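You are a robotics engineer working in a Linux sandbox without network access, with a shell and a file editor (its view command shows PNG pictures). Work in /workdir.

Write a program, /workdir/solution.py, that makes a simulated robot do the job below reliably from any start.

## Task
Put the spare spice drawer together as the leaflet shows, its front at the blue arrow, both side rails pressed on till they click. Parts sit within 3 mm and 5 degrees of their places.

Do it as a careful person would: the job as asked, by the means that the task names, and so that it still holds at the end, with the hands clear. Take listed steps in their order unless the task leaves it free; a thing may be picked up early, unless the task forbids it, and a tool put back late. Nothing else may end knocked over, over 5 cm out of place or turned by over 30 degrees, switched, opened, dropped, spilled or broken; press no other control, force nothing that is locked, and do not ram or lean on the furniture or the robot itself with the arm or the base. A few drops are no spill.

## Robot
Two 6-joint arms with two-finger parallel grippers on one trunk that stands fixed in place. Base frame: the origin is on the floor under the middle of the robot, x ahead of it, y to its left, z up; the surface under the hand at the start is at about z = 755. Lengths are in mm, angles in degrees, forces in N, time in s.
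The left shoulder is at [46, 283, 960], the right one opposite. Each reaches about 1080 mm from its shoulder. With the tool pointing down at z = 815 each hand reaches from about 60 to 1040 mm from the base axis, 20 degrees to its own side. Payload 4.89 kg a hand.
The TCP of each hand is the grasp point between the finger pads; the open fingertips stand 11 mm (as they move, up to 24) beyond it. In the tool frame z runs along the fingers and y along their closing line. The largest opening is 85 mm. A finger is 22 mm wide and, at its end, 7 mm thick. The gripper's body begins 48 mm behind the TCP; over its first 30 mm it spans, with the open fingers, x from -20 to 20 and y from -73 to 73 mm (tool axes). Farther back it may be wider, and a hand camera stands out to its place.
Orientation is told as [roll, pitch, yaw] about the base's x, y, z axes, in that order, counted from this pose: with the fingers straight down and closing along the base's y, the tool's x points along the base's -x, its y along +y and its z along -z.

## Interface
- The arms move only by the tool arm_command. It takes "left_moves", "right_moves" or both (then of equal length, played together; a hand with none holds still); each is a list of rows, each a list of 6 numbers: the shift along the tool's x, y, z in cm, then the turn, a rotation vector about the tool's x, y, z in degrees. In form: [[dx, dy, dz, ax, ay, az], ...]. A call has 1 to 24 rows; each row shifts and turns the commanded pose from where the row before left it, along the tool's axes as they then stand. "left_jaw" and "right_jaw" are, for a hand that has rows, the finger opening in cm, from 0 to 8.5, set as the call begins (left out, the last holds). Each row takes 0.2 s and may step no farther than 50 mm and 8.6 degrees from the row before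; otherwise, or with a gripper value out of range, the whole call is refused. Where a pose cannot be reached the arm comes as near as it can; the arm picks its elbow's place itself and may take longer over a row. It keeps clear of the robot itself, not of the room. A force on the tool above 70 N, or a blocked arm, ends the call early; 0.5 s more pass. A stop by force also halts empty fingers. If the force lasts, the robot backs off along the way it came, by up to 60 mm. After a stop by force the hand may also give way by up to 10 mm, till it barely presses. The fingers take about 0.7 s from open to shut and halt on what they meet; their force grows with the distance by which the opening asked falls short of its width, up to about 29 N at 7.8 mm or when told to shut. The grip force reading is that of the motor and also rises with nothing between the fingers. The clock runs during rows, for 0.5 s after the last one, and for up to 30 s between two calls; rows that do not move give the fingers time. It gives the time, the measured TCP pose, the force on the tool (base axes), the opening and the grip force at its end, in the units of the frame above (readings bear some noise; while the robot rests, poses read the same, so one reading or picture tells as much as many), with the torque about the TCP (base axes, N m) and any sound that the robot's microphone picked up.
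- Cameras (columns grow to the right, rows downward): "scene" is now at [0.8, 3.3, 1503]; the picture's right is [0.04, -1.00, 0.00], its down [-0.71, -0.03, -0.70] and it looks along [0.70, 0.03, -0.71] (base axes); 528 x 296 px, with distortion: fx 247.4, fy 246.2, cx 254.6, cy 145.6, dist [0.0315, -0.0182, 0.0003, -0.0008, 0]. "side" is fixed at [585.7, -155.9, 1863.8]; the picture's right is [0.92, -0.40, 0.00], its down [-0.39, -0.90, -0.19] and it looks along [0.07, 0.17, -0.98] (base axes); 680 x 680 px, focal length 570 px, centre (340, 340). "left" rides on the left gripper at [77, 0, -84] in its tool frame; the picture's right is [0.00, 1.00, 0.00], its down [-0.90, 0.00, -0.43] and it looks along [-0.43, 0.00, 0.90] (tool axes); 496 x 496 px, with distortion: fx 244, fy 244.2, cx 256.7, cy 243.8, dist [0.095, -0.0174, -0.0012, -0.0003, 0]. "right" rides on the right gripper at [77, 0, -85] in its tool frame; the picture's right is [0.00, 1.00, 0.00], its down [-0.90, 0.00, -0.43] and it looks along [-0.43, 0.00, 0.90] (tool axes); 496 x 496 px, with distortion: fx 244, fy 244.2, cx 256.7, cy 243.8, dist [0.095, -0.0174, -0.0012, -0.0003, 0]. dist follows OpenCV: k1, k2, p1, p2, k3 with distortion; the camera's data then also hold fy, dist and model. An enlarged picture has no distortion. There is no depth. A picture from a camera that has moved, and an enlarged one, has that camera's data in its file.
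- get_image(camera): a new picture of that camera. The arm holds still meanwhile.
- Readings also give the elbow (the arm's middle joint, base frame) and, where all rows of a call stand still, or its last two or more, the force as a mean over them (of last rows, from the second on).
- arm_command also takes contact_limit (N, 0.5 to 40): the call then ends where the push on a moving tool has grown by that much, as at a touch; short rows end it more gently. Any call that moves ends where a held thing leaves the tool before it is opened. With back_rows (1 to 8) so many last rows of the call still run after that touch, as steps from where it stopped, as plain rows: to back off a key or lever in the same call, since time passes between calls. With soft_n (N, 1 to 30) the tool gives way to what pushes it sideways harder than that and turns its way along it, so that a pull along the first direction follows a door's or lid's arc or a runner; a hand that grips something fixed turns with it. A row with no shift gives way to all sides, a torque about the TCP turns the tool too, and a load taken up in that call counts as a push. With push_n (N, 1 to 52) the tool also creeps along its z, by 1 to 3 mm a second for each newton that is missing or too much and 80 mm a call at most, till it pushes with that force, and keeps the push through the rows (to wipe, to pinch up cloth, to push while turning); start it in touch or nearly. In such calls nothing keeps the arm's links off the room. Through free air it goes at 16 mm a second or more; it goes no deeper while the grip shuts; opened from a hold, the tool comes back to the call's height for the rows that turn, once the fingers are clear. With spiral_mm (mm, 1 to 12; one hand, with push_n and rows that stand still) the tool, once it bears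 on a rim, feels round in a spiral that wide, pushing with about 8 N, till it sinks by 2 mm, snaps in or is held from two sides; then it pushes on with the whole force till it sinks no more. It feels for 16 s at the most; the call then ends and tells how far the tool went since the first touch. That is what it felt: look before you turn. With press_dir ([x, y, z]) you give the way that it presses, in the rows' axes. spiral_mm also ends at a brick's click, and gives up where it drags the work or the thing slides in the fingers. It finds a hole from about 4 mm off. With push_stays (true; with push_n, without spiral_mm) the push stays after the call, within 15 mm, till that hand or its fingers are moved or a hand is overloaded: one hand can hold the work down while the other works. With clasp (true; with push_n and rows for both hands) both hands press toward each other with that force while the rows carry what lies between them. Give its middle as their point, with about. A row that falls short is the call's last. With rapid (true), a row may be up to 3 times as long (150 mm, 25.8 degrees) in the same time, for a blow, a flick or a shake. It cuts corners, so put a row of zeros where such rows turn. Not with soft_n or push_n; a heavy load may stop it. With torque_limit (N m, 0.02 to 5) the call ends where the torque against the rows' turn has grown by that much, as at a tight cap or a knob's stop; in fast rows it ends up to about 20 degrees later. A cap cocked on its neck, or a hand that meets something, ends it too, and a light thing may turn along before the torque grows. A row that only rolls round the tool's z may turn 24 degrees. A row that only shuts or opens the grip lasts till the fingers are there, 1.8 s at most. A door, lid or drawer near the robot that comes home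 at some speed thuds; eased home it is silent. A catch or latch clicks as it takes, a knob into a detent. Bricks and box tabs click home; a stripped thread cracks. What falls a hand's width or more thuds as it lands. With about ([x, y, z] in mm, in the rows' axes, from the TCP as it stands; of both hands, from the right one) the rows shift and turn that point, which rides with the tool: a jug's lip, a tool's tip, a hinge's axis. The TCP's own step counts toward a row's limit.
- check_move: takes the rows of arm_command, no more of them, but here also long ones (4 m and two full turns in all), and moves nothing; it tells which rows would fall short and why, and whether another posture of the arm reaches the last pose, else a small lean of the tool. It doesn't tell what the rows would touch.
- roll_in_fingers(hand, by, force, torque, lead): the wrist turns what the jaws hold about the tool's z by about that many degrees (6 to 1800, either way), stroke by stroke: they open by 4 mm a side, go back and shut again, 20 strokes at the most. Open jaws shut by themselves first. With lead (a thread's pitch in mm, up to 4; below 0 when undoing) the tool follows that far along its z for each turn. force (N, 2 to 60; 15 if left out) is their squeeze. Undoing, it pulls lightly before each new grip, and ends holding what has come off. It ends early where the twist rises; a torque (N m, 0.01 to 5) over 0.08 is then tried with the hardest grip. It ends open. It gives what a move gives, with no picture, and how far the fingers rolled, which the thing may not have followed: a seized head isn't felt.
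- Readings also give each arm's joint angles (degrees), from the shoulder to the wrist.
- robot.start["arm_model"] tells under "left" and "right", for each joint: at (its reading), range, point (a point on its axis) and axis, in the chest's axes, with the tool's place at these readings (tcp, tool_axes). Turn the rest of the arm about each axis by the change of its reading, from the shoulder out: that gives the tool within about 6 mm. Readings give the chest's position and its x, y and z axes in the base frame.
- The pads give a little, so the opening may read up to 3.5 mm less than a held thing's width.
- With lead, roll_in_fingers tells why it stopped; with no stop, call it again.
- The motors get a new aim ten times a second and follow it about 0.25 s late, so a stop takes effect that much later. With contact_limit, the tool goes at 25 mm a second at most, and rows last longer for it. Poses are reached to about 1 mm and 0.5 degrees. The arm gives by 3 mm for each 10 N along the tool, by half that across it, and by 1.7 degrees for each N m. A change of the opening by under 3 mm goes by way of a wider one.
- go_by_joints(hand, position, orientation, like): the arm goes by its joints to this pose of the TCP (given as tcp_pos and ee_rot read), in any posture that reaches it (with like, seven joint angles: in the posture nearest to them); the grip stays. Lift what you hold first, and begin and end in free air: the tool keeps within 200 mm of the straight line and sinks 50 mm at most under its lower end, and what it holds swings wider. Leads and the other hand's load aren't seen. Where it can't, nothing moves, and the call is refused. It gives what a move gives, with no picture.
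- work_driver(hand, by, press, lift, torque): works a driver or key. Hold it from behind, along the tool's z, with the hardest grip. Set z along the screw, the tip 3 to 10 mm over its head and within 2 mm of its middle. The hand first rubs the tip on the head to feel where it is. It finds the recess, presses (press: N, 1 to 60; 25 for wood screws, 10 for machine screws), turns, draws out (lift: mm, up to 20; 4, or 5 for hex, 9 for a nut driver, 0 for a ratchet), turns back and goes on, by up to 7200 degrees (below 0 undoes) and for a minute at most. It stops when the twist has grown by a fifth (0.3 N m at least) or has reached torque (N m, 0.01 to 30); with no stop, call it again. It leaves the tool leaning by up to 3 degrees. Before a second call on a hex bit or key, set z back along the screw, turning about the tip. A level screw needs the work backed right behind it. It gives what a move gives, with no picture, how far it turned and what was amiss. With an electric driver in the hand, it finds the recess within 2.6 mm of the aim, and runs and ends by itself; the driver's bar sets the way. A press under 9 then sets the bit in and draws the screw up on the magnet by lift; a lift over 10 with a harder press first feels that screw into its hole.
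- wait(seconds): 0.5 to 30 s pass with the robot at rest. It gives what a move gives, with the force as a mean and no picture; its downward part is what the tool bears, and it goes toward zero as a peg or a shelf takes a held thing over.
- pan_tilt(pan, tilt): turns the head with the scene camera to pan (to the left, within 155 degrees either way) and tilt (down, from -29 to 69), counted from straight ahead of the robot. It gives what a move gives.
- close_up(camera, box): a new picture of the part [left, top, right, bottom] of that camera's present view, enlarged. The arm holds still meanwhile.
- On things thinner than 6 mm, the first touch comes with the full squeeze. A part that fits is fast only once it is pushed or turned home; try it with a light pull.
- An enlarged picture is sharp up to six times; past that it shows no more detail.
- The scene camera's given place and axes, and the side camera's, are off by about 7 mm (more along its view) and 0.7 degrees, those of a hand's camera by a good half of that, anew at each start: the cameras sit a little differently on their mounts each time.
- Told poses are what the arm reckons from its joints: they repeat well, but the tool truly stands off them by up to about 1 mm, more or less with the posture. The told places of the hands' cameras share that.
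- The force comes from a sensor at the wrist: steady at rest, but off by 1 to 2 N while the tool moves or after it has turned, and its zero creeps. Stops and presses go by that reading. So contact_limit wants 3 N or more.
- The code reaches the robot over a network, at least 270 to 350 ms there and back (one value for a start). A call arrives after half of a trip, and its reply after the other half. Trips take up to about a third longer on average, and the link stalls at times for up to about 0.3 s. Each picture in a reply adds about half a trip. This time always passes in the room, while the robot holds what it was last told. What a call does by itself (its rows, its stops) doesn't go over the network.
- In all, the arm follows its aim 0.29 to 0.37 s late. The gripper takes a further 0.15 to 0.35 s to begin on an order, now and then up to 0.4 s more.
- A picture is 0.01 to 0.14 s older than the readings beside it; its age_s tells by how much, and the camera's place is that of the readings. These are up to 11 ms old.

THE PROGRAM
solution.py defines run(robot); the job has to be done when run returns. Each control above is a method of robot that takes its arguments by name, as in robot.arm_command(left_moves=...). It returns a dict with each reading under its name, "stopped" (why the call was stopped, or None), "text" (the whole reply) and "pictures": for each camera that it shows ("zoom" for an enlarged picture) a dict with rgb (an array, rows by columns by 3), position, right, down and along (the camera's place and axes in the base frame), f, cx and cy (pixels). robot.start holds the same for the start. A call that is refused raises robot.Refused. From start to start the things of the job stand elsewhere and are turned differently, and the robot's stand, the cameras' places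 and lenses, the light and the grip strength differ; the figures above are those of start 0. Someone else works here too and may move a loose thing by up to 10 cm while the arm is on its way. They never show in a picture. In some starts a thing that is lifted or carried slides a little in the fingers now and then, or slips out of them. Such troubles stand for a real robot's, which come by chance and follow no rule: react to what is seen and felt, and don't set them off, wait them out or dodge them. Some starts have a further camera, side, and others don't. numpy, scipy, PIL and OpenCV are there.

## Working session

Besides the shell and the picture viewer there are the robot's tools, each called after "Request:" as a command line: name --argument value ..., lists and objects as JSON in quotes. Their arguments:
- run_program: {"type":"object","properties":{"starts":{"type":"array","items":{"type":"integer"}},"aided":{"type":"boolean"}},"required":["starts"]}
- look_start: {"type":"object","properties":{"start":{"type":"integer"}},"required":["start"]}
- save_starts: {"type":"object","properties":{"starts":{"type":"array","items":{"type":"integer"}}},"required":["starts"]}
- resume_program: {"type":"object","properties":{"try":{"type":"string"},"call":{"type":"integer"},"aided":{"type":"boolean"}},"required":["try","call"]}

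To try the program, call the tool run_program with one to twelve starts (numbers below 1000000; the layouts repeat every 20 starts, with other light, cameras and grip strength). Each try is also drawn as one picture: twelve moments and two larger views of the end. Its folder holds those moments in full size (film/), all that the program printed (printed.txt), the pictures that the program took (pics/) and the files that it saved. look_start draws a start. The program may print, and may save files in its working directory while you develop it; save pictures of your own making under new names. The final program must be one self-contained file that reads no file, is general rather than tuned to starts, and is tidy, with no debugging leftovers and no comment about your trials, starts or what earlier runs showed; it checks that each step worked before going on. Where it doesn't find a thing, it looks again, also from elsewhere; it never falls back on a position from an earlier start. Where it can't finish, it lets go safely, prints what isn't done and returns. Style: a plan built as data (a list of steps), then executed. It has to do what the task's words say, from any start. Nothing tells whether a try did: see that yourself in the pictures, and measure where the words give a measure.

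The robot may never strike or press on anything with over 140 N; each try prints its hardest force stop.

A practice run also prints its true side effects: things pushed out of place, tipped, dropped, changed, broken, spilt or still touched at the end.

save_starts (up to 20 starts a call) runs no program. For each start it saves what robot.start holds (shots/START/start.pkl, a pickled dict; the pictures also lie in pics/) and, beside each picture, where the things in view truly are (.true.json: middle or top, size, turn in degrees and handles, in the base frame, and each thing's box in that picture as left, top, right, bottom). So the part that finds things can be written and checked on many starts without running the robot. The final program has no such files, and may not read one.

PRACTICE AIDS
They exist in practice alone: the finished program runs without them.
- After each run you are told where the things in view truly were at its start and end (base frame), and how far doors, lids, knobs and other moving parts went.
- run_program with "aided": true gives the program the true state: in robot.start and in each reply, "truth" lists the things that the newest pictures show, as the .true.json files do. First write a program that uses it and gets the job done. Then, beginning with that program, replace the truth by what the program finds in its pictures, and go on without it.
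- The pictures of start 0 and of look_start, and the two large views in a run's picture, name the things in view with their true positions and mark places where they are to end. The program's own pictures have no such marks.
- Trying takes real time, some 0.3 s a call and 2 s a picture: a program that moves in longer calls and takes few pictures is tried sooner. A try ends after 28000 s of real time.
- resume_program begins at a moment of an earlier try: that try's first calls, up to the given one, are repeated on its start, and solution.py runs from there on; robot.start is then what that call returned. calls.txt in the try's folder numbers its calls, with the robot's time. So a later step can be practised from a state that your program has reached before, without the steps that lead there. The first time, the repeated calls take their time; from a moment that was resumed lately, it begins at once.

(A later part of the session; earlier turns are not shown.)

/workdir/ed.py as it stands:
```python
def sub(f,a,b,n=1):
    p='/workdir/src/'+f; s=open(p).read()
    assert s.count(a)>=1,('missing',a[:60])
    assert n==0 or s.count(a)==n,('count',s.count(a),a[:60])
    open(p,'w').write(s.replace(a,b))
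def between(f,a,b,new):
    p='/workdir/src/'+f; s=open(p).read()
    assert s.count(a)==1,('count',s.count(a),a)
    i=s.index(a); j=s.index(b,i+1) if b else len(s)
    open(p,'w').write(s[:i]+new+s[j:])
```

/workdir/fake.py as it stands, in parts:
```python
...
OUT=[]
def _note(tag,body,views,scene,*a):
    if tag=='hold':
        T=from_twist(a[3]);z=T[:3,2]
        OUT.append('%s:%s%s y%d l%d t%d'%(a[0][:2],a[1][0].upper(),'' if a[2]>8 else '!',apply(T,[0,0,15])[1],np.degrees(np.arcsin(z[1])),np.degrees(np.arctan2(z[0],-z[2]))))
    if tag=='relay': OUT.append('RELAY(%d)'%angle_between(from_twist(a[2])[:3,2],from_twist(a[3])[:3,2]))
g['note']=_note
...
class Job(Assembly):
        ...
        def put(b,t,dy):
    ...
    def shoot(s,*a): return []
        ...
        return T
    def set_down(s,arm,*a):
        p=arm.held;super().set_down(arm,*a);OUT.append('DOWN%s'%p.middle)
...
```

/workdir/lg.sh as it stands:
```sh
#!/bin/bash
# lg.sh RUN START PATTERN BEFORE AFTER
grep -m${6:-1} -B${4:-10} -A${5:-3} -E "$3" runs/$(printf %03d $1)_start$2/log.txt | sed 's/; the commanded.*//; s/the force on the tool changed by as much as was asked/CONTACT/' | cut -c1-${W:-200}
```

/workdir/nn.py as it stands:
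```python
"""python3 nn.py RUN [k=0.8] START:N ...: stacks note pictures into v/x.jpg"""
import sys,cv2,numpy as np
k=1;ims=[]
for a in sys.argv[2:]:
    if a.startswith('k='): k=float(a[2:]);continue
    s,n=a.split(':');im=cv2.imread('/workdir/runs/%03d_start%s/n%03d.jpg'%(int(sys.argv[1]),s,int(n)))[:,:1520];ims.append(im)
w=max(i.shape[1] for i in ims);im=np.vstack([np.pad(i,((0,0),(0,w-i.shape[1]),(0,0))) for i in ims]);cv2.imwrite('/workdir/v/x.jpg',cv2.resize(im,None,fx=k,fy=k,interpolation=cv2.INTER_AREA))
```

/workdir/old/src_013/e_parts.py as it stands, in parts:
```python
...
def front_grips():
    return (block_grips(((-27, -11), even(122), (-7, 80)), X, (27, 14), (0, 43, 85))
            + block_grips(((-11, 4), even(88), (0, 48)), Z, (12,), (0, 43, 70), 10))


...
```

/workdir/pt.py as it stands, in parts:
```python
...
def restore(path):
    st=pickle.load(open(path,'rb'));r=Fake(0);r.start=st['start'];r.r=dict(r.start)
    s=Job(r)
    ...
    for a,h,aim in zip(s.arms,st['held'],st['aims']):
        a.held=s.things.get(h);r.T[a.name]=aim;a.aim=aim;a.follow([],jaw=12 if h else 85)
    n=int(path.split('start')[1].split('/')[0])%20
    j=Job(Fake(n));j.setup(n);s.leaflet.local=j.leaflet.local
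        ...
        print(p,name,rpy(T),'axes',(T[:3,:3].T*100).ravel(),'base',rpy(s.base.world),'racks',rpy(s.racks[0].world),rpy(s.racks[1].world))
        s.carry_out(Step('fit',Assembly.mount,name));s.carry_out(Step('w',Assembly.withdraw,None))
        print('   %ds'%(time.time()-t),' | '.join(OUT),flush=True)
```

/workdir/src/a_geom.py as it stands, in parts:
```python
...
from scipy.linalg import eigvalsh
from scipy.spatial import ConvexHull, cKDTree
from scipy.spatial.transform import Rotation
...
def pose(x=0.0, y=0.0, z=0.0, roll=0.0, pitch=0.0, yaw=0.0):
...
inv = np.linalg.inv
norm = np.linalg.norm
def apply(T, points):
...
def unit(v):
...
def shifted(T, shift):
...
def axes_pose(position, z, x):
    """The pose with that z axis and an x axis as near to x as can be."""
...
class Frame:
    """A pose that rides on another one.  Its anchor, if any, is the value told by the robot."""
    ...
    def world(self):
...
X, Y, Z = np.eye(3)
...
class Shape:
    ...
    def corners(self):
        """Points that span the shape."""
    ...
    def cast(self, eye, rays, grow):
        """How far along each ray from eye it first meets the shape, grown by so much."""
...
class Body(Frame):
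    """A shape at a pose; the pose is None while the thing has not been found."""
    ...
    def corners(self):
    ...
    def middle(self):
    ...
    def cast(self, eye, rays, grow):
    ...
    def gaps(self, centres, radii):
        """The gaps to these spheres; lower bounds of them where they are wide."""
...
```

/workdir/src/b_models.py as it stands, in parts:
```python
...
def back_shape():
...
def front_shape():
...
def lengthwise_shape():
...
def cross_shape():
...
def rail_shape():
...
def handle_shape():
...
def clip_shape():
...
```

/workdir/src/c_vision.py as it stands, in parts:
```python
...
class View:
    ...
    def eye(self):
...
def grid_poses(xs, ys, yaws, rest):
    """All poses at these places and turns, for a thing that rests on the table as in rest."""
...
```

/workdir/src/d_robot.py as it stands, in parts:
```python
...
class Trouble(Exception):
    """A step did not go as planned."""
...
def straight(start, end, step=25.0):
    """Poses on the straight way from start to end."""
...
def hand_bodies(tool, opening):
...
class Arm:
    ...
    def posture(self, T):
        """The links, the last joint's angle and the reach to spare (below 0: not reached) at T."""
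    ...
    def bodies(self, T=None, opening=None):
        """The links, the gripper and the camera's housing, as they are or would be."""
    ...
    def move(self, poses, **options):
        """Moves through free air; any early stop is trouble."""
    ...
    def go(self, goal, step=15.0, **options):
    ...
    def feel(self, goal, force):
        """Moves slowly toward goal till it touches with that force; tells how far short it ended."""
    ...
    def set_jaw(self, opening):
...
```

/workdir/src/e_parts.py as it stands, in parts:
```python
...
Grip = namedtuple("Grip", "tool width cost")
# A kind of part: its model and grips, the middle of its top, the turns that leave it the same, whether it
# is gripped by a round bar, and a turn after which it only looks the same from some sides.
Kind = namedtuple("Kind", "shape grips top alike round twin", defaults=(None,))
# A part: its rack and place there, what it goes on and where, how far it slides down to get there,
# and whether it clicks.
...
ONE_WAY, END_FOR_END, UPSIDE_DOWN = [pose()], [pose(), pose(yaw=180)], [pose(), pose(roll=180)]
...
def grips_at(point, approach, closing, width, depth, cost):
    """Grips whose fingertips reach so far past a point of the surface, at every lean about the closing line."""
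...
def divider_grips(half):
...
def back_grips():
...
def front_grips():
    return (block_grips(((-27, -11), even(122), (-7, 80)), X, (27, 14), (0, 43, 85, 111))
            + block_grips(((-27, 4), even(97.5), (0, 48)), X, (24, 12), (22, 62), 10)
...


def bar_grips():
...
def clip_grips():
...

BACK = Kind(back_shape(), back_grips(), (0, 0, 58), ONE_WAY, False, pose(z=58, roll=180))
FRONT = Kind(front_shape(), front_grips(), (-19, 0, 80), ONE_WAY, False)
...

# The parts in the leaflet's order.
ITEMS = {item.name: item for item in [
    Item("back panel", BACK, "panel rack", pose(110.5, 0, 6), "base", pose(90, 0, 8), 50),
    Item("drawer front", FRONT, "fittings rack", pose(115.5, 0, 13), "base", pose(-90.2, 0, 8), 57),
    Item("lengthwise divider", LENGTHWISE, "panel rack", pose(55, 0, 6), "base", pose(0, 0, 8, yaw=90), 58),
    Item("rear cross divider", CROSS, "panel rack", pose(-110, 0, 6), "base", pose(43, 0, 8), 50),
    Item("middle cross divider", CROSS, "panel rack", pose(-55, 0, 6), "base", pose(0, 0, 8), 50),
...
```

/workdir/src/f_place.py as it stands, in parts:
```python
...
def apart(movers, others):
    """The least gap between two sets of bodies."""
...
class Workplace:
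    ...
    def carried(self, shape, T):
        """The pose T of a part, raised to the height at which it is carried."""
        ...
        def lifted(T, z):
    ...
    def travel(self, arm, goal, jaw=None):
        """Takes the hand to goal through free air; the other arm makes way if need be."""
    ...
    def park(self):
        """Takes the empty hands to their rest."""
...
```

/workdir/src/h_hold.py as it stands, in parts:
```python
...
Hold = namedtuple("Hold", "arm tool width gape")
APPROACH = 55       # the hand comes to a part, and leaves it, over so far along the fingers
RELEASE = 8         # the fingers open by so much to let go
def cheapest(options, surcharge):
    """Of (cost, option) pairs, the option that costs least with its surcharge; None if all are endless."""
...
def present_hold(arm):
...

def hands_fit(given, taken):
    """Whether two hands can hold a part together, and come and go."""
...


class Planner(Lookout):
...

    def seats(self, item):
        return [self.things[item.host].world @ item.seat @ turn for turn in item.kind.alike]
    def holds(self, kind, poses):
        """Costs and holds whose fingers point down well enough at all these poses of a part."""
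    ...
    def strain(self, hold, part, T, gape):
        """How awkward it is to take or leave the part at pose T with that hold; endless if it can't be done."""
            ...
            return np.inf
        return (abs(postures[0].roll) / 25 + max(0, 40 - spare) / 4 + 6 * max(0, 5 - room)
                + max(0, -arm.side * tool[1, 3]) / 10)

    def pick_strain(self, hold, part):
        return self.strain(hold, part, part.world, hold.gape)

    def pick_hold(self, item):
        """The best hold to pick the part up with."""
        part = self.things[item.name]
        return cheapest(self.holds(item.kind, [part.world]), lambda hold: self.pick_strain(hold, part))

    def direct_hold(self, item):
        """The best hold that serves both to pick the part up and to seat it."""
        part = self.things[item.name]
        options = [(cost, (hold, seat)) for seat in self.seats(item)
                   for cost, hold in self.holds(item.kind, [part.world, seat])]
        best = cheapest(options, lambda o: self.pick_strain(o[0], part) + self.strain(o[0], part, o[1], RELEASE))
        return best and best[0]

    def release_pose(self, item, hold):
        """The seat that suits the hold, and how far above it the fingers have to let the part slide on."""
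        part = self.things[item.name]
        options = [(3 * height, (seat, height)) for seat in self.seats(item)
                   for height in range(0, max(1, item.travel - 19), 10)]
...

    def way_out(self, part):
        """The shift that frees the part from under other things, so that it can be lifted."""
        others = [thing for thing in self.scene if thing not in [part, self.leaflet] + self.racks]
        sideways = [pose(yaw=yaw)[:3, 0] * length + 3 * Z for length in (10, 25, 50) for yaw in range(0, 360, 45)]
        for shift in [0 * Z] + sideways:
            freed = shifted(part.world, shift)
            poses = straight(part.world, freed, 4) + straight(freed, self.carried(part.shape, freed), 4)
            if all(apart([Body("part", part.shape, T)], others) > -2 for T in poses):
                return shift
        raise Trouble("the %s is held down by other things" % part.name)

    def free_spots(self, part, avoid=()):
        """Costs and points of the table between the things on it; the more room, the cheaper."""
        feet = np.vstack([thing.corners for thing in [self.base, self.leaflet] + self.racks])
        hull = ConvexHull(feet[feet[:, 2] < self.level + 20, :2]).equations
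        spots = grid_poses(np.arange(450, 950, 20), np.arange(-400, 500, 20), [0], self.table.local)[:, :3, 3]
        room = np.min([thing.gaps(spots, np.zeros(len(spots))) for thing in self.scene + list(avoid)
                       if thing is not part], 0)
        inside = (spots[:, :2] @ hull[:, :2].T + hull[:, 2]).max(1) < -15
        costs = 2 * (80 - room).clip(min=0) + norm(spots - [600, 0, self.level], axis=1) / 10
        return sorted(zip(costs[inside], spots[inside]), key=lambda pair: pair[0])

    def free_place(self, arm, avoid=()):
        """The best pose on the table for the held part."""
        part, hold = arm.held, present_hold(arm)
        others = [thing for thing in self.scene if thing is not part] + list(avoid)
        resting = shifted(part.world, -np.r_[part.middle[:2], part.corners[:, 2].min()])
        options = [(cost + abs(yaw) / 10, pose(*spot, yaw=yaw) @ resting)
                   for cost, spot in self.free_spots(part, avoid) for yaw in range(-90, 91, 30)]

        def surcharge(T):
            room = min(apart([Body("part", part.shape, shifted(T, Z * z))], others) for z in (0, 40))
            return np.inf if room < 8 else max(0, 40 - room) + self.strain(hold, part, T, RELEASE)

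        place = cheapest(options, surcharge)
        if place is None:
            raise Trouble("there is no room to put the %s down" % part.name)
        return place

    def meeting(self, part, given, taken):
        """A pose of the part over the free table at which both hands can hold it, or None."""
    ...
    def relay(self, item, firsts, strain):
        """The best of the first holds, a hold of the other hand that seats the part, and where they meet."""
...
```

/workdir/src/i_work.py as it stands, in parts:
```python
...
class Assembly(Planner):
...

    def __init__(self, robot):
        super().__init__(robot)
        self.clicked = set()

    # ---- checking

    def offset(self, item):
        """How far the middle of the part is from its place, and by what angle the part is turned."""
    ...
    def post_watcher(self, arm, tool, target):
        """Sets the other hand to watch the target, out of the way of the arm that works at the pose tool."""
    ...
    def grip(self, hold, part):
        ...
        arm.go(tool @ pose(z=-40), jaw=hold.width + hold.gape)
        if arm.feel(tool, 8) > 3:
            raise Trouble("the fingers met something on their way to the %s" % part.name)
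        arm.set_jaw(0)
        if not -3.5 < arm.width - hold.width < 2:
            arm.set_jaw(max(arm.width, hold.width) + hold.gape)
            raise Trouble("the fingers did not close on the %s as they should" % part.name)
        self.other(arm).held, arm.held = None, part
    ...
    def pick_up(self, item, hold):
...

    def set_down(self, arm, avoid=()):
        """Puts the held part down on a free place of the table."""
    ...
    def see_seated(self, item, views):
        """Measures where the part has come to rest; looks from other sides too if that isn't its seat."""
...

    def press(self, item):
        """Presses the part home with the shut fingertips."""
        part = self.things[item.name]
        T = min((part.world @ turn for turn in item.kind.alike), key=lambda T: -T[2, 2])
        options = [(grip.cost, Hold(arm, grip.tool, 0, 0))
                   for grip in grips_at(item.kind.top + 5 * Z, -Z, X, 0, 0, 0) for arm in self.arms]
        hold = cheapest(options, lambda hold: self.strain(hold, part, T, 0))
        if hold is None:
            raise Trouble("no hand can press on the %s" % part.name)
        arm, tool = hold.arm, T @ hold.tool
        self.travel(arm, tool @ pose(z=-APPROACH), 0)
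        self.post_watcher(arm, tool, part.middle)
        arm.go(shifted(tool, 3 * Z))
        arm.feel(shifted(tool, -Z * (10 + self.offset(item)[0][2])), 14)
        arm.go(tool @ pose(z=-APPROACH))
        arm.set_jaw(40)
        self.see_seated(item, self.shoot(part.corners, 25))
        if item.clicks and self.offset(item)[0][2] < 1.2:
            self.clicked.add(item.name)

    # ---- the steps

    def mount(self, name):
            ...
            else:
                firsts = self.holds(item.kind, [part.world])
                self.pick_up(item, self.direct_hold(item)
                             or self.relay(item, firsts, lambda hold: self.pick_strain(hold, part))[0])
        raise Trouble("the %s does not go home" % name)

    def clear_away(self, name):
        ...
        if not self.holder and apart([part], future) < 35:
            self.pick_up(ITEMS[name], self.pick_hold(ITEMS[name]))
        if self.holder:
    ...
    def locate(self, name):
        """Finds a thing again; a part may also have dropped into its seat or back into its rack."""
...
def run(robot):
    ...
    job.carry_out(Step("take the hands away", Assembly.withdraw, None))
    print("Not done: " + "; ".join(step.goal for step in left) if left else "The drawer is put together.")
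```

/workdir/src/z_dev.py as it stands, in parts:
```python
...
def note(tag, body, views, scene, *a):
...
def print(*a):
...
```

```bash
cd /workdir; cat > /tmp/e.py <<'EOF'
from ed import *
f='e_parts.py'
sub(f,'(0, 43, 85, 111)','(0, 43, 85)')
between(f,'# A kind of part:','# A part:','''# A kind of part: its model and grips, the spot over which fingertips press on it, the turns that leave it the
# same, whether it is gripped by a round bar, and a turn after which it only looks the same from some sides.
Kind = namedtuple("Kind", "shape grips spot alike round twin", defaults=(None,))
''')
between(f,'BACK = Kind','\n# The parts in','''BACK = Kind(back_shape(), back_grips(), (0, 0, 29), ONE_WAY, False, pose(z=58, roll=180))
FRONT = Kind(front_shape(), front_grips(), (-19, 0, 73), ONE_WAY, False)
LENGTHWISE = Kind(lengthwise_shape(), divider_grips(85.5), (0, 0, 23), END_FOR_END, False)
CROSS = Kind(cross_shape(), divider_grips(97.5), (0, 0, 23), END_FOR_END, False)
RAIL = Kind(rail_shape(), bar_grips(), (0, 0, 0), END_FOR_END, True)
HANDLE = Kind(handle_shape(), bar_grips(), (0, 0, 0), UPSIDE_DOWN, True)
CLIP = Kind(clip_shape(), clip_grips(), (0, 0, 18), END_FOR_END, False)
FRONT_TIPPED = pose(9, 0, 46, pitch=27) @ pose(-9, 0, -46)      # lying on its inner side, it tips so when pressed
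''')
f='h_hold.py'
between(f,'    def pick_strain(','    def direct_hold','''    def pick_strain(self, hold, part):
        return self.strain(hold, part, part.world, hold.gape)

    def pick_hold(self, item, T):
        """The best hold to pick the part up with from the pose T."""
        part = self.things[item.name]
        return cheapest(self.holds(item.kind, [T]), lambda hold: self.strain(hold, part, T, hold.gape))

    def pressing_hold(self, item, poses):
        """The best way to set the shut fingertips just over the part, at all these poses of it."""
        part = self.things[item.name]
        above = apply(part.world, item.kind.spot) + 200 * Z
        top = above - Z * part.cast(above, -Z[None], 5)[0]
        across = unit(np.cross(part.world[:3, 1], Z))
        options = [(grip.cost + cost, Hold(arm, inv(part.world) @ grip.tool, 0, 0))
                   for cost, closing in ((0, across), (10, np.cross(Z, across)))
                   for grip in grips_at(top, -Z, closing, 0, 0, 0) for arm in self.arms]
        return cheapest(options, lambda hold: sum(self.strain(hold, part, T, 0) for T in poses))

''')
between(f,'    def way_out(','    def meeting','''    def way_out(self, part):
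        """The shift that frees the part from under other things, so that it can be lifted."""
        others = [thing for thing in self.scene if thing not in [part, self.leaflet] + self.racks]
        sideways = [pose(yaw=yaw)[:3, 0] * length + 3 * Z for length in (10, 25, 50) for yaw in range(0, 360, 45)]
        for shift in [0 * Z] + sideways:
            freed = shifted(part.world, shift)
            if passes(part, part.world, freed, others) and passes(part, freed, self.carried(part.shape, freed), others):
                return shift
        raise Trouble("the %s is held down by other things" % part.name)

    def drawing(self, item):
        """A hold and a shift with which the fingertips draw the part to where it can be gripped."""
        part = self.things[item.name]
        start, others = part.world, [thing for thing in self.scene if thing is not part]
        pressed = start @ FRONT_TIPPED if item.kind is FRONT and start[2, 0] < -0.95 else start
        along = unit(start[:3, 1] * [1, 1, 0])
        shifts = [apply(pose(yaw=yaw), along * length) for length in (40, 80, 120, 170) for yaw in range(0, 360, 30)]
        for shift in [0 * Z] + shifts:
            end = shifted(start, shift)
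            if (self.amid_things(part.middle + shift) and passes(part, start, end, others)
                    and self.pick_hold(item, shifted(pressed, 0.8 * shift))):
                hold = self.pressing_hold(item, [start] + straight(start, end))
                if hold:
                    return hold, shift
        raise Trouble("no hand can get at the %s" % part.name)

    def amid_things(self, points):
        """Which points lie between the base, the racks and the leaflet, and so are sure to be over the table."""
        feet = np.vstack([thing.corners for thing in [self.base, self.leaflet] + self.racks])
        hull = ConvexHull(feet[feet[:, 2] < self.level + 20, :2]).equations
        return (points[..., :2] @ hull[:, :2].T + hull[:, 2]).max(-1) < -15

    def free_spots(self, part, avoid=()):
        """Costs and points of the table between the things on it; the more room, the cheaper."""
        spots = grid_poses(np.arange(450, 950, 20), np.arange(-400, 500, 20), [0], self.table.local)[:, :3, 3]
        spots = spots[self.amid_things(spots)]
        room = np.min([thing.gaps(spots, np.zeros(len(spots))) for thing in self.scene + list(avoid)
                       if thing is not part], 0)
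        costs = 2 * (80 - room).clip(min=0) + norm(spots - [600, 0, self.level], axis=1) / 10
        return sorted(zip(costs, spots), key=lambda pair: pair[0])

    def free_place(self, arm, avoid=()):
        """The best pose for letting the held part go on the table."""
        part, hold = arm.held, present_hold(arm)
        others = [thing for thing in self.scene if thing is not part] + list(avoid)
        options = []
        for extra, tool in ((0, arm.aim), (20, axes_pose(0 * Z, -Z, arm.aim[:3, 0]))):
            load = Body("part", part.shape, tool @ part.local)
            foot = min(load.corners[:, 2].min(), hand_bodies(Frame(tool), arm.width)[0].corners[:, 2].min() - 2)
            resting = shifted(load.world, -np.r_[load.middle[:2], foot])
            options += [(cost + extra + abs(yaw) / 10, pose(*spot, yaw=yaw) @ resting)
                        for cost, spot in self.free_spots(part, avoid)[:200] for yaw in range(-90, 91, 30)]

        def surcharge(T):
            room = min(apart([Body("part", part.shape, shifted(T, Z * z))], others) for z in (0, 40))
            return np.inf if room < 8 else max(0, 40 - room) + self.strain(hold, part, T, RELEASE)

        place = cheapest(options, surcharge)
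        if place is None:
            raise Trouble("there is no room to put the %s down" % part.name)
        return place

''')
sub(f,'''def hands_fit(''','''def passes(part, start, end, others):
    """Whether the part gets past the others on the straight way between two poses."""
    return all(apart([Body("part", part.shape, T)], others) > -2 for T in straight(start, end, 4))


def hands_fit(''')
f='i_work.py'
between(f,'    def press(self','    # ---- the steps','''    def press(self, item):
        """Presses the part home with the shut fingertips."""
        part = self.things[item.name]
        hold = self.pressing_hold(item, [part.world])
        if hold is None:
            raise Trouble("no hand can press on the %s" % part.name)
        arm, tool = hold.arm, part.world @ hold.tool
        self.travel(arm, tool @ pose(z=-APPROACH), 0)
        self.post_watcher(arm, tool, part.middle)
        arm.go(shifted(tool, 3 * Z))
        arm.feel(shifted(tool, -Z * (10 + self.offset(item)[0][2])), 14)
        arm.go(tool @ pose(z=-APPROACH))
        arm.set_jaw(40)
        self.see_seated(item, self.shoot(part.corners, 25))
        if item.clicks and self.offset(item)[0][2] < 1.2:
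            self.clicked.add(item.name)

''')
sub(f,'''    def set_down(self''','''    def draw_out(self, item):
        """Draws a part that no grip serves to a better place, with the shut fingertips pressed on it."""
        part, (hold, shift) = self.things[item.name], self.drawing(item)
        note("draw", None, [], [], item.name, hold.arm.name, shift)
        arm, tool = hold.arm, part.world @ hold.tool
        self.travel(arm, tool @ pose(z=-APPROACH), 0)
        arm.go(shifted(tool, 3 * Z))
        arm.feel(shifted(tool, -25 * Z), 6)
        arm.move(straight(arm.aim, shifted(arm.aim, shift), 5), push_n=7)
        part.put(shifted(part.world, shift))
        arm.go(shifted(arm.aim, APPROACH * Z), 3)
        self.locate(item.name)

    def fetch(self, item):
        """Picks the part up in the hold that leads to its seat soonest, or makes it possible to."""
        part = self.things[item.name]
        hold = (self.direct_hold(item)
                or self.relay(item, self.holds(item.kind, [part.world]), lambda first: self.pick_strain(first, part))[0]
                or self.pick_hold(item, part.world))
        if hold:
            self.pick_up(item, hold)
        else:
            self.draw_out(item)

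    def set_down(self''')
between(f,'                firsts = self.holds(item.kind, [part.world])','        raise Trouble("the %s does not go home','''                self.fetch(item)
''')
sub(f,'self.pick_hold(ITEMS[name]))','self.pick_hold(ITEMS[name], part.world))')
sub(f,'''    print("Not done: " + "; ".join(step.goal for step in left) if left else "The drawer is put together.")''','''    goals = {step.thing: step.goal for step in reversed(left)}
    undone = [step.goal for step in left if step.goal in goals.values()]
    print("Not done: " + "; ".join(undone) if undone else "The drawer is put together.")''')
EOF
PYTHONPATH=. python3 /tmp/e.py; python3 - <<'EOF'
s=open('/workdir/fake.py').read()
s=s.replace("    if tag=='relay'","    if tag=='draw': OUT.append('DRAW%s%s'%(a[1][0],a[2]))\n    if tag=='relay'")
s=s.replace("    def set_down(s,arm","""    def locate(s,name):
        p=s.things[name];s.park()
        if name=='drawer front' and p.world[2,0]<-.95:
            T=p.world;y=unit(T[:3,1]*[1,1,0]);R=np.eye(4);R[:3,:3]=np.array([-Z,y,np.cross(-Z,y)]).T;R[:3,3]=[*T[:2,3],s.level+9];p.put(R@FRONT_TIPPED)
    def set_down(s,arm""")
open('/workdir/fake.py','w').write(s)
EOF
python3 pt.py rp/013_start20/state142.pkl rp/013_start23/state146.pkl & python3 pt.py rp/013_start24/state104.pkl rp/013_start30/state373.pkl; wait
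```

```text
rp/013_start24/state104.pkl drawer front [ 775. -251.  771. -109.   83.  -87.] axes [  1. -12. -99. -38.  92. -11.  93.  38.  -4.] base [718. -10. 754.  -0.   0.  18.] racks [689. 274. 754.   0.   0.   2.] [ 696. -350.  754.    0.    0.    6.]
   11s <<While trying to fit: no hand can get at the drawer front>>
rp/013_start20/state142.pkl lengthwise divider [721. 177. 760. 168. -89.  90.] axes [  0.   1. 100.  98. -21.   0.  21.  98.  -1.] base [711.  33. 755.   0.  -0.  -9.] racks [699. 338. 755.  -0.   0.  -3.] [ 686. -332.  755.    0.   -0.   -9.]
   37s DRAWl[-117.   26.    0.] | le:R y-68 l36 t-89 | RELAY(89)
rp/013_start23/state146.pkl drawer front [ 771. -181.  784.  180.   62. -156.] axes [-42. -19. -89. -41.  91.   0.  81.  37. -46.] base [570.  22. 755.   0.   0.   7.] racks [551. 374. 755.  -0.   0.  -6.] [ 669. -267.  755.    0.    0.   22.]
   14s <<While trying to fit: no hand can get at the drawer front>>
rp/013_start30/state373.pkl bar handle [828. -12. 889.   7. -22. -76.] axes [ 23. -90.  38.  95.  29.  11. -21.  33.  92.] base [635.  53. 755.  -0.  -0.  -6.] racks [701. 326. 755.   0.   0.  12.] [ 696. -188.  755.   -0.    0.    4.]
   50s RELAY(43) | <<While trying to fit: the left arm finds no clear way>> | <<While trying to w: the left arm finds no clear way>>
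```

```bash
cd /workdir; cat > /tmp/d.py <<'EOF'
from pt import *
for p in ['rp/013_start24/state104.pkl','rp/013_start23/state146.pkl']:
    s,name=restore(p);item=ITEMS[name];part=s.things[name]
    start, others = part.world, [thing for thing in s.scene if thing is not part]
    pressed = start @ FRONT_TIPPED if item.kind is FRONT and start[2, 0] < -0.95 else start
    print(p,part.middle,s.leaflet.local[:3,3],s.things['label clip'].middle,[(o.name,round(apart([part],[o]),1)) for o in others if apart([part],[o])<20], apply(pressed,part.shape.corners)[:,2].min())
    along = unit(start[:3, 1] * [1, 1, 0])
    for L in (0,40,80):
        print(L,[(int(s.amid_things(part.middle+d)),int(passes(part,start,shifted(start,d),others)),int(s.pick_hold(item,shifted(pressed,d)) is not None)) for d in [apply(pose(yaw=y),along*L) for y in range(0,360 if L else 1,30)]])
    for cost,h in s.holds(item.kind,[pressed]):
        if h.arm.name=='right' and h.gape==9 and h.width>20:
            T=pressed@h.tool
            if T[2,0]>0 and abs(h.tool[1,2])<.3:
                b=h.arm.bodies(T,h.width+9);r={o.name:round(apart(b,[o]),1) for o in others+[s.table]};k=min(r,key=r.get)
                print(apply(h.tool,[0,0,22]),round(h.arm.posture(T).spare),k,r[k],end=' ; ')
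    print()
EOF
PYTHONPATH=. python3 /tmp/d.py | sed 's/np.float64//g'
```

```text
Traceback (most recent call last):
  File "/tmp/d.py", line 1, in <module>
    from pt import *
  File "/workdir/pt.py", line 2, in <module>
    from fake import *
  File "/workdir/fake.py", line 6, in <module>
    if 'z_dev' not in f: exec(compile(open(f).read(),f,'exec'),g)
                         ~~~~^^^^^^^^^^^^^^^^^^^^^^^^^^^^^^^^^^^^
  File "/workdir/src/a_geom.py", line 13, in <module>
    import cv2
ModuleNotFoundError: No module named 'cv2'
```

```bash
cd /workdir; cp /tmp/d.py d.py; python3 d.py | sed 's/np.float64//g'
```

```text
rp/013_start24/state104.pkl [ 810. -236.  778.] [862. 195. 756.] [ 600. -205.  764.] [('base', (0.4)), ('fittings rack', (-3.7))] 745.3621783168524
0 [(1, 0, 1)]
40 [(1, 0, 1), (1, 0, 1), (1, 0, 1), (1, 0, 1), (1, 0, 1), (1, 0, 1), (1, 0, 1), (0, 0, 1), (0, 0, 1), (0, 0, 1), (1, 0, 1), (1, 0, 1)]
80 [(1, 0, 1), (1, 0, 1), (1, 0, 1), (1, 0, 1), (1, 0, 1), (1, 0, 1), (0, 0, 1), (0, 0, 1), (0, 0, 1), (0, 0, 1), (0, 0, 1), (1, 0, 1)]
[-12. -62.  22.] 185 fittings rack -12.6 ; [-12. -60.  20.] 127 fittings rack -9.2 ; [-12. -64.  20.] 249 fittings rack -15.9 ; [-12. -22.  22.] 198 fittings rack -16.0 ; [-12. -20.  20.] 138 fittings rack -13.8 ; [-12. -24.  20.] 244 fittings rack -14.1 ; [-12.  22.  22.] 213 fittings rack -6.4 ; [-12.  24.  20.] 151 fittings rack -13.1 ; [-12.  20.  20.] 242 table 4.5 ; [-12.  62.  22.] 227 table -0.0 ; [-12.  64.  20.] 163 table 1.6 ; [-12.  60.  20.] 243 table 0.0 ; [-12. -62.  10.] 184 fittings rack -15.4 ; [-12. -62.   8.] 125 fittings rack -12.1 ; [-12. -62.   8.] 237 fittings rack -14.4 ; [-12. -22.  10.] 197 fittings rack -15.0 ; [-12. -22.   8.] 136 fittings rack -15.9 ; [-12. -22.   8.] 232 fittings rack -14.2 ;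 [-12.  22.  10.] 212 fittings rack -4.9 ; [-12.  22.   8.] 149 fittings rack -15.0 ; [-12.  22.   8.] 230 fittings rack 7.5 ; [-12.  62.  10.] 221 table 5.8 ; [-12.  62.   8.] 162 table 7.5 ; [-12.  62.   8.] 231 table 5.7 ; [  2. -70.  24.] 1 table 14.3 ; [ -1. -71.  24.] 13 table 14.1 ; [ -1. -69.  24.] -12 table 16.4 ; [  2. -43.  24.] 5 table 11.3 ; [ -1. -44.  24.] 15 table 11.1 ; [ -1. -42.  24.] -6 table 13.4 ; [ 2.  0. 24.] 10 table 6.5 ; [-1. -1. 24.] 18 table 6.4 ; [-1.  1. 24.] 3 table 8.6 ; [ 2. 43. 24.] 14 table 1.7 ; [-1. 42. 24.] 18 table 1.6 ; [-1. 44. 24.] 9 table 3.9 ; [ 2. 70. 24.] 15 table -1.3 ; [-1. 69. 24.] 17 table -1.4 ; [-1. 71. 24.] 12 table 0.9 ; 
rp/013_start23/state146.pkl [ 806. -165.  774.] [717. 271. 756.] [776. -25. 767.] [('fittings rack', (1.7)), ('label clip', (-0.7))] 754.8950792688565
0 [(0, 1, 0)]
40 [(0, 0, 1), (1, 0, 1), (1, 0, 1), (1, 0, 1), (1, 0, 0), (0, 0, 0), (0, 1, 0), (0, 1, 0), (0, 1, 0), (0, 1, 0), (0, 0, 1), (0, 0, 1)]
80 [(1, 0, 1), (1, 0, 1), (1, 0, 1), (1, 0, 1), (1, 0, 0), (1, 0, 1), (0, 1, 1), (0, 1, 1), (0, 1, 1), (0, 1, 0), (0, 0, 1), (0, 0, 1)]
[-12. -62.  22.] 180 left side rail -24.4 ; [-12. -60.  20.] 119 left side rail -21.0 ; [-12. -64.  20.] 246 left side rail -31.0 ; [-12. -22.  22.] 193 left side rail -23.3 ; [-12. -20.  20.] 130 left side rail -21.3 ; [-12. -24.  20.] 251 left side rail -29.0 ; [-12.  22.  22.] 209 left side rail -21.9 ; [-12.  24.  20.] 144 left side rail -21.4 ; [-12.  20.  20.] 250 left side rail -16.3 ; [-12.  62.  22.] 223 left side rail -11.0 ; [-12.  64.  20.] 157 left side rail -21.3 ; [-12.  60.  20.] 251 left side rail -13.4 ; [-12. -62.  10.] 178 left side rail -12.6 ; [-12. -62.   8.] 116 fittings rack -11.0 ; [-12. -62.   8.] 243 left side rail -19.1 ; [-12. -22.  10.] 192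 fittings rack -12.3 ; [-12. -22.   8.] 128 fittings rack -12.8 ; [-12. -22.   8.] 239 left side rail -17.0 ; [-12.  22.  10.] 207 fittings rack -14.4 ; [-12.  22.   8.] 142 fittings rack -14.8 ; [-12.  22.   8.] 237 fittings rack -15.9 ; [-12.  62.  10.] 222 left side rail -1.9 ; [-12.  62.   8.] 155 fittings rack -13.4 ; [-12.  62.   8.] 239 left side rail -1.7 ; [ -1. -71.  24.] 10 table 2.2 ; [  2. -70.  24.] -2 table 2.4 ; [ -1. -69.  24.] -13 table 2.2 ; [ -1. -44.  24.] 12 table 2.3 ; [  2. -43.  24.] 2 table 2.5 ; [ -1. -42.  24.] -8 table 2.3 ; [-1. -1. 24.] 13 table 2.4 ; [ 2.  0. 24.] 7 table 2.6 ; [-1.  1. 24.] 0 table 2.3 ; [-1. 42. 24.] 13 table 2.5 ; [ 2. 43. 24.] 9 table 2.6 ; [-1. 44. 24.] 5 table 2.4 ; [-1. 69. 24.] 11 table 2.5 ; [ 2. 70. 24.] 10 table 2.7 ; [-1. 71. 24.] 8 table 2.5 ; 
```

```bash
cd /workdir; cat > e.py <<'EOF'
from ed import *
f='h_hold.py'
between(f,'    def amid_things(','    def free_spots','''    def amid_things(self, points):
        """Which points lie in the oblong that the base, the racks and the leaflet span, and so over the table."""
        across = self.leaflet.world[:3, 1]
        axes = np.c_[np.cross(across, Z), across]
        corners = np.vstack([thing.corners for thing in [self.base, self.leaflet] + self.racks])
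        feet = corners[corners[:, 2] < self.level + 20] @ axes
        return ((points @ axes > feet.min(0) + 30) & (points @ axes < feet.max(0) - 30)).all(-1)

''')
between(f,'def passes(','def hands_fit','''def passes(part, start, end, others):
    """Whether the part gets past the others on the straight way between two poses."""
    least = [min(0, apart([part], [other])) - 2 for other in others]
    return all(apart([Body("part", part.shape, T)], [other]) > room
               for T in straight(start, end, 4) for other, room in zip(others, least))


''')
sub('a_geom.py','ConvexHull, ','')
EOF
python3 e.py; grep -h leaflet runs/013_start23/log.txt | head -3; grep -o "leaflet[^}]*" shots/3/pics/000_scene.true.json | cut -c1-200;  python3 pt.py rp/013_start23/state146.pkl & python3 pt.py rp/013_start24/state104.pkl; wait
```

```text
#4 39s table leaflet [730.30 270.93 760.00 -0.00 30.00 0.01]
#13 144s settle leaflet [735.83 273.61 754.43 2.42 29.92 4.65] True M(0.42 0.34) M(0.47 0.40) M(0.47 0.40) M(0.48 0.40)
      truth leaflet [824.0, 274.0, 888.0] -88.00 0
leaflet", "centre": [819.0, 273.0, 888.0], "size": [420.0, 193.0, 265.0], "yaw": -89.0, "tilt": 0, "foot_top_z": [755.0, 1020.0], "box": [166, 46, 273, 129]
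rp/013_start23/state146.pkl drawer front [ 771. -181.  784.  180.   62. -156.] axes [-42. -19. -89. -41.  91.   0.  81.  37. -46.] base [570.  22. 755.   0.   0.   7.] racks [551. 374. 755.  -0.   0.  -6.] [ 669. -267.  755.    0.    0.   22.]
   15s <<While trying to fit: no hand can get at the drawer front>>
rp/013_start24/state104.pkl drawer front [ 775. -251.  771. -109.   83.  -87.] axes [  1. -12. -99. -38.  92. -11.  93.  38.  -4.] base [718. -10. 754.  -0.   0.  18.] racks [689. 274. 754.   0.   0.   2.] [ 696. -350.  754.    0.    0.    6.]
   28s DRAWr[0. 0. 0.] | dr:R y22 l-12 t-179 | RELAY(132)
```

```bash
cd /workdir; cat > e.py <<'EOF'
from ed import *
f='h_hold.py'
between(f,'        corners = np.vstack([thing.corners','\n    def free_spots','''        corners = np.vstack([thing.corners for thing in [self.base, self.leaflet] + self.racks]) @ axes
        return ((points @ axes > corners.min(0) + 30) & (points @ axes < corners.max(0) - 30)).all(-1)
''')
EOF
python3 e.py; python3 pt.py rp/013_start23/state146.pkl & python3 pt.py rp/013_start30/state392.pkl; wait; W=200 ./lg.sh 13 30 "PRINT.*take the hands" 8 1 1
```

```text
rp/013_start23/state146.pkl drawer front [ 771. -181.  784.  180.   62. -156.] axes [-42. -19. -89. -41.  91.   0.  81.  37. -46.] base [570.  22. 755.   0.   0.   7.] racks [551. 374. 755.  -0.   0.  -6.] [ 669. -267.  755.    0.    0.   22.]
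   38s <<While trying to fit: no hand can get at the drawer front>>
rp/013_start30/state392.pkl bar handle [829. -14. 888.   6. -21. -76.] axes [ 23. -91.  36.  95.  28.  11. -19.  32.  93.] base [636.  53. 755.  -0.  -0.  -6.] racks [701. 326. 755.   0.   0.  12.] [ 696. -188.  755.   -0.    0.    4.]
   51s RELAY(42) | <<While trying to fit: the left arm finds no clear way>> | <<While trying to w: the left arm finds no clear way>>
  c411 t1112 L n4 {'jaw': 3.0} [828.1, 5.8, 935.4] [20.6, -4.9, -167.2] F [-0.3, 0.3, 0.0] w 29.60
  c412 t1115 L n12 {'contact_limit': 8} [828.6, -4.6, 906.9] [21.5, -4.8, -167.2] F [0.2, 0.8, -1.0] w 29.60 stopped in row 11 (left hand): CONTACT (hand on the other arm)
PRINT While trying to fit the bar handle: the fingers met something on their way to the bar handle
  c413 t1117 L n4  [827.6, 13.2, 954.9] [20.7, -5.1, -167.1] F [-0.2, -0.1, -0.6] w 29.60
  c414 t1118 L n3  [827.6, 13.0, 954.6] [20.7, -5.1, -167.1] F [0.4, -0.1, -0.7] w 29.60
  c415 t1120 R n3  [791.2, -34.3, 899.8] [21.8, -6.1, 16.2] F [-3.5, 1.4, -3.5] w 12.20
  c416 t1126 L n24 {'jaw': 8.5} [629.9, 291.9, 1088.0] [-0.5, -10.0, -86.0] F [0.5, -2.0, -0.6] w 85.10
  c417 t1132 L n24 {'jaw': 8.5} [449.7, 519.4, 1061.0] [0.0, 0.1, 0.0] F [-0.3, -5.2, -0.1] w 85.10
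PRINT While trying to take the hands away: there is no room to put the bar handle down
  c418 t1141 R n3  [791.2, -34.4, 899.8] [21.8, -6.1, 16.2] F [-3.2, 1.5, -3.1] w 12.20
```

```bash
cd /workdir; sed -i "s/        s.carry_out(Step('fit',Assembly.mount,name))/        s.park();s.carry_out(Step('fit',Assembly.mount,name))/; s/jaw=12 if h else 85/jaw=12 if h else 30/" pt.py; cat > d.py <<'EOF'
from pt import *
for p in ['rp/013_start23/state146.pkl']:
    s,name=restore(p);item=ITEMS[name];part=s.things[name]
    start, others = part.world, [thing for thing in s.scene if thing is not part]
    along = unit(start[:3, 1] * [1, 1, 0])
    print(s.pressing_hold(item,[start]))
    for L in (80,120):
        print(L,[(int(s.amid_things(part.middle+d)),int(passes(part,start,shifted(start,d),others)),int(s.pick_hold(item,shifted(start,.8*d)) is not None)) for d in [apply(pose(yaw=y),along*L) for y in range(0,360 if L else 1,30)]])
EOF
python3 d.py & python3 pt.py rp/013_start30/state392.pkl; wait
```

```text
rp/013_start30/state392.pkl bar handle [829. -14. 888.   6. -21. -76.] axes [ 23. -91.  36.  95.  28.  11. -19.  32.  93.] base [636.  53. 755.  -0.  -0.  -6.] racks [701. 326. 755.   0.   0.  12.] [ 696. -188.  755.   -0.    0.    4.]
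   56s RELAY(42)
Hold(arm=<sol.Arm object at 0x7f95b0b660d0>, tool=array([[ -0.,   0.,   1., -53.],
       [ -1.,  -0.,  -0.,   0.],
       [ -0.,  -1.,   0.,  55.],
       [  0.,   0.,   0.,   1.]]), width=0, gape=0)
80 [(1, 0, 1), (1, 0, 1), (1, 0, 1), (1, 0, 1), (1, 0, 0), (1, 0, 0), (1, 1, 0), (0, 1, 1), (0, 1, 0), (0, 1, 0), (0, 0, 1), (1, 0, 1)]
120 [(1, 0, 1), (1, 0, 1), (1, 0, 1), (1, 0, 1), (1, 0, 0), (1, 0, 1), (0, 1, 1), (0, 1, 1), (0, 1, 1), (0, 1, 1), (0, 0, 1), (1, 0, 1)]
```

```bash
cd /workdir; cat > e.py <<'EOF'
from ed import *
f='h_hold.py'
sub(f,'corners.min(0) + 30) & (points @ axes < corners.max(0) - 30)','corners.min(0) + 15) & (points @ axes < corners.max(0) - 15)')
sub(f,'''    def seats(self, item):''','''    def __init__(self, robot):
        super().__init__(robot)
        self.missed = {name: [] for name in ITEMS}      # the holds in which gripping has failed

    def seats(self, item):''')
sub(f,'''        return (abs(postures[0].roll) / 25 + max(0, 40 - spare) / 4 + 6 * max(0, 5 - room)
                + max(0, -arm.side * tool[1, 3]) / 10)''','''        misses = sum(norm((hold.tool - missed.tool) @ [0, 0, -40, 1]) < 20 for missed in self.missed[part.name])
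        return (abs(postures[0].roll) / 25 + max(0, 40 - spare) / 4 + 6 * max(0, 5 - room) + 30 * misses
                + max(0, -arm.side * tool[1, 3]) / 10)''')
f='i_work.py'
sub(f,'''        if arm.feel(tool, 8) > 3:
''','''        if arm.feel(tool, 8) > 3:
            self.missed[part.name].append(hold)
''')
sub(f,'''            arm.set_jaw(max(arm.width, hold.width) + hold.gape)
''','''            self.missed[part.name].append(hold)
            arm.set_jaw(max(arm.width, hold.width) + hold.gape)
''')
EOF
python3 e.py; python3 build.py rp/013_start20/state142.pkl rp/013_start21/state131.pkl rp/013_start23/state146.pkl rp/013_start24/state104.pkl; python3 - <<'EOF'
import pickle,numpy as np
for p in "rp/013_start20/state142.pkl rp/013_start21/state131.pkl rp/013_start23/state146.pkl rp/013_start24/state104.pkl".split():
    print([a[:3,3].round() for a in pickle.load(open('/workdir/'+p,'rb'))['aims']])
EOF
```

```text
2137 lines
[array([ 764.,  200., 1016.]), array([ 797.,    8., 1082.])]
[array([ 760., -135.,  954.]), array([ 667., -317.,  984.])]
[array([670.,  -2., 988.]), array([ 685., -186.,  983.])]
[array([673., -72., 986.]), array([ 690., -257.,  983.])]
```

Request:
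resume_program --try "013_start24" --call 104 --aided true

```text
start 24: the program ran to its end; ended at 1346 s after 296 calls; force stops 0; side effects: none; picture: runs/015_start24/film.png
truly, at the start (base frame, mm): drawer base middle [719.0, -9.0, 784.0], turned -72.0 degrees; back panel middle [797.0, 279.0, 790.0], turned -88.0 degrees; drawer front middle [801.0, -337.0, 806.0], turned -84.0 degrees; lengthwise divider middle [744.0, 277.0, 784.0], turned -88.0 degrees; cross divider middle [689.0, 275.0, 784.0], turned -88.0 degrees; cross divider middle [634.0, 273.0, 784.0], turned -88.0 degrees; cross divider middle [579.0, 270.0, 784.0], turned -88.0 degrees; bar handle middle [711.0, -347.0, 793.0], turned -84.0 degrees; label clip middle [600.0, -204.0, 766.0], turned 39.0 degrees; side rail middle [582.0, -362.0, 780.0], turned 6.0 degrees; side rail middle [632.0, -371.0, 789.0], turned -8.0 degrees; panel rack middle [689.0, 275.0, 762.0], turned -88.0 degrees; fittings rack middle [697.0, -349.0, 778.0], turned -84.0 degrees; leaflet middle [964.0, 193.0, 888.0], turned -91.0 degrees
truly, at the end (base frame, mm): drawer base middle [718.0, -9.0, 784.0], turned -72.0 degrees; back panel middle [802.0, 18.0, 792.0], turned -72.0 degrees; drawer front middle [806.0, -235.0, 780.0], turned -70.0 degrees; lengthwise divider middle [744.0, 277.0, 784.0], turned -88.0 degrees; cross divider middle [689.0, 275.0, 784.0], turned -88.0 degrees; cross divider middle [634.0, 273.0, 784.0], turned -88.0 degrees; cross divider middle [579.0, 270.0, 784.0], turned -88.0 degrees; bar handle middle [710.0, -348.0, 793.0], turned -84.0 degrees; label clip middle [600.0, -204.0, 766.0], turned 39.0 degrees; side rail middle [582.0, -362.0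, 780.0], turned 6.0 degrees; side rail middle [631.0, -372.0, 789.0], turned -8.0 degrees; fittings rack middle [696.0, -349.0, 778.0], turned -84.0 degrees
While trying to fit: the drawer front does not go home
While trying to fit: the drawer front does not go home
While trying to fit: the drawer front does not go home
resumed: False True
```

Request:
resume_program --try "013_start20" --call 142 --aided true

```text
start 20: the program ran to its end; ended at 570 s after 57 calls; force stops 0; side effects: none; picture: runs/016_start20/film.png
truly, at the start (base frame, mm): drawer base middle [709.0, 33.0, 784.0], turned -99.0 degrees; back panel middle [805.0, 331.0, 790.0], turned -93.0 degrees; drawer front middle [789.0, -348.0, 806.0], turned -99.0 degrees; lengthwise divider middle [753.0, 334.0, 784.0], turned -93.0 degrees; cross divider middle [698.0, 337.0, 784.0], turned -93.0 degrees; cross divider middle [643.0, 340.0, 784.0], turned -93.0 degrees; cross divider middle [588.0, 344.0, 784.0], turned -93.0 degrees; bar handle middle [699.0, -334.0, 793.0], turned -99.0 degrees; label clip middle [961.0, -261.0, 766.0], turned -55.0 degrees; side rail middle [572.0, -314.0, 780.0], turned -9.0 degrees; side rail middle [621.0, -322.0, 780.0], turned -9.0 degrees; fittings rack middle [685.0, -332.0, 778.0], turned -99.0 degrees; panel rack middle [698.0, 337.0, 762.0], turned -93.0 degrees; leaflet middle [970.0, 224.0, 888.0], turned -91.0 degrees
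truly, at the end (base frame, mm): drawer base middle [709.0, 33.0, 784.0], turned -99.0 degrees; back panel middle [796.0, 20.0, 792.0], turned -99.0 degrees; drawer front middle [611.0, 49.0, 801.0], turned -99.0 degrees; lengthwise divider middle [710.0, 33.0, 786.0], turned 171.0 degrees; cross divider middle [698.0, 338.0, 784.0], turned -93.0 degrees; cross divider middle [643.0, 340.0, 784.0], turned -93.0 degrees; cross divider middle [588.0, 344.0, 784.0], turned -93.0 degrees; bar handle middle [699.0, -334.0, 793.0], turned -99.0 degrees; label clip middle [961.0, -261.0, 766.0], turned -55.0 degrees; side rail middle [572.0, -314.0, 780.0], turned -9.0 degrees; side rail middle [621.0, -322.0, 780.0], turned -9.0 degrees; fittings rack middle [685.0, -332.0, 778.0], turned -99.0 degrees; panel rack middle [698.0, 337.0, 762.0], turned -93.0 degrees
resumed: True True
```

```bash
cd /workdir; sed 's/; the commanded.*//; s/the force on the tool changed by as much as was asked/CONTACT/' runs/015_start24/log.txt | cut -c1-170 | head -22; python3 nn.py 15 k=1 24:2
```

```text
#1 239s draw drawer front right [0.00 0.00 0.00]
  c1 t328 R n19 {'jaw': 0.0} [841.9, -221.9, 878.8] [0.1, -0.1, -67.7] F [-0.6, -0.1, 0.2] w 0.00
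  c2 t330 R n6  [842.1, -221.9, 827.1] [0.1, -0.1, -67.6] F [0.6, 0.5, 0.1] w 0.00
  c3 t332 R n9 {'contact_limit': 6} [843.3, -221.8, 820.5] [0.5, -0.3, -67.6] F [0.3, -0.5, 1.0] w 0.00 stopped in row 5 (right hand): CONTACT
      truth drawer front [810.0, -235.0, 779.0] -68.00 95
  c4 t334 R n3 {'push_n': 7} [843.1, -221.2, 819.7] [0.3, -0.2, -67.5] F [2.1, 2.2, 4.9] w 0.00
  c5 t339 R n21  [841.9, -222.0, 871.6] [0.0, 0.0, -67.9] F [-1.4, 0.2, -0.8] w 0.00
  c7 t344 R n20 {'jaw': 8.5} [773.4, -261.9, 1011.7] [0.1, -12.9, 34.8] F [-5.4, -1.9, -0.8] w 85.20
  c9 t347 L n4 {'jaw': 8.5} [720.0, -106.4, 958.9] [-0.1, -42.9, -54.7] F [-2.7, 2.3, -1.6] w 85.20
#2 271s settle drawer front [774.36 -251.58 769.69 -106.54 83.44 -84.38] True M(0.81 0.69)
#3 283s draw drawer front right [0.00 0.00 0.00]
  c11 t363 L n18  [449.6, 519.5, 1059.4] [0.0, 0.0, 0.0] F [3.7, 1.9, -2.5] w 85.20
  c12 t368 R n20 {'jaw': 0.0} [841.3, -222.2, 877.5] [0.0, 0.0, -67.7] F [-0.8, 0.1, -0.3] w 0.00
  c13 t370 R n6  [841.2, -222.2, 826.3] [0.0, 0.0, -67.6] F [-0.7, 0.2, 0.0] w 0.00
  c14 t372 R n8 {'contact_limit': 6} [842.2, -222.1, 821.0] [0.3, -0.1, -67.6] F [-0.3, 0.5, 1.7] w 0.00 stopped in row 4 (right hand): CONTACT
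  c15 t374 R n3 {'push_n': 7} [842.9, -222.3, 820.2] [0.2, -0.1, -67.6] F [3.9, 1.2, 5.6] w 0.00
  c16 t379 R n21  [841.8, -222.3, 871.9] [0.2, -0.1, -67.6] F [0.7, -0.7, -0.7] w 0.00
  c18 t385 R n24 {'jaw': 8.5} [781.6, -321.6, 978.6] [6.9, -24.0, 53.5] F [-5.1, -1.8, -0.8] w 85.20
  c19 t387 R n5 {'jaw': 8.5} [773.6, -333.9, 992.3] [0.3, -28.1, 69.6] F [-5.2, -2.3, -1.0] w 85.20
  c21 t392 L n18 {'jaw': 8.5} [758.9, -97.3, 966.0] [0.0, -40.0, -70.2] F [-3.2, 2.2, -0.8] w 85.20
#4 331s settle drawer front [774.42 -250.75 769.79 -104.45 83.37 -82.63] True M(0.79 0.61)
#5 342s draw drawer front right [0.00 0.00 0.00]
```

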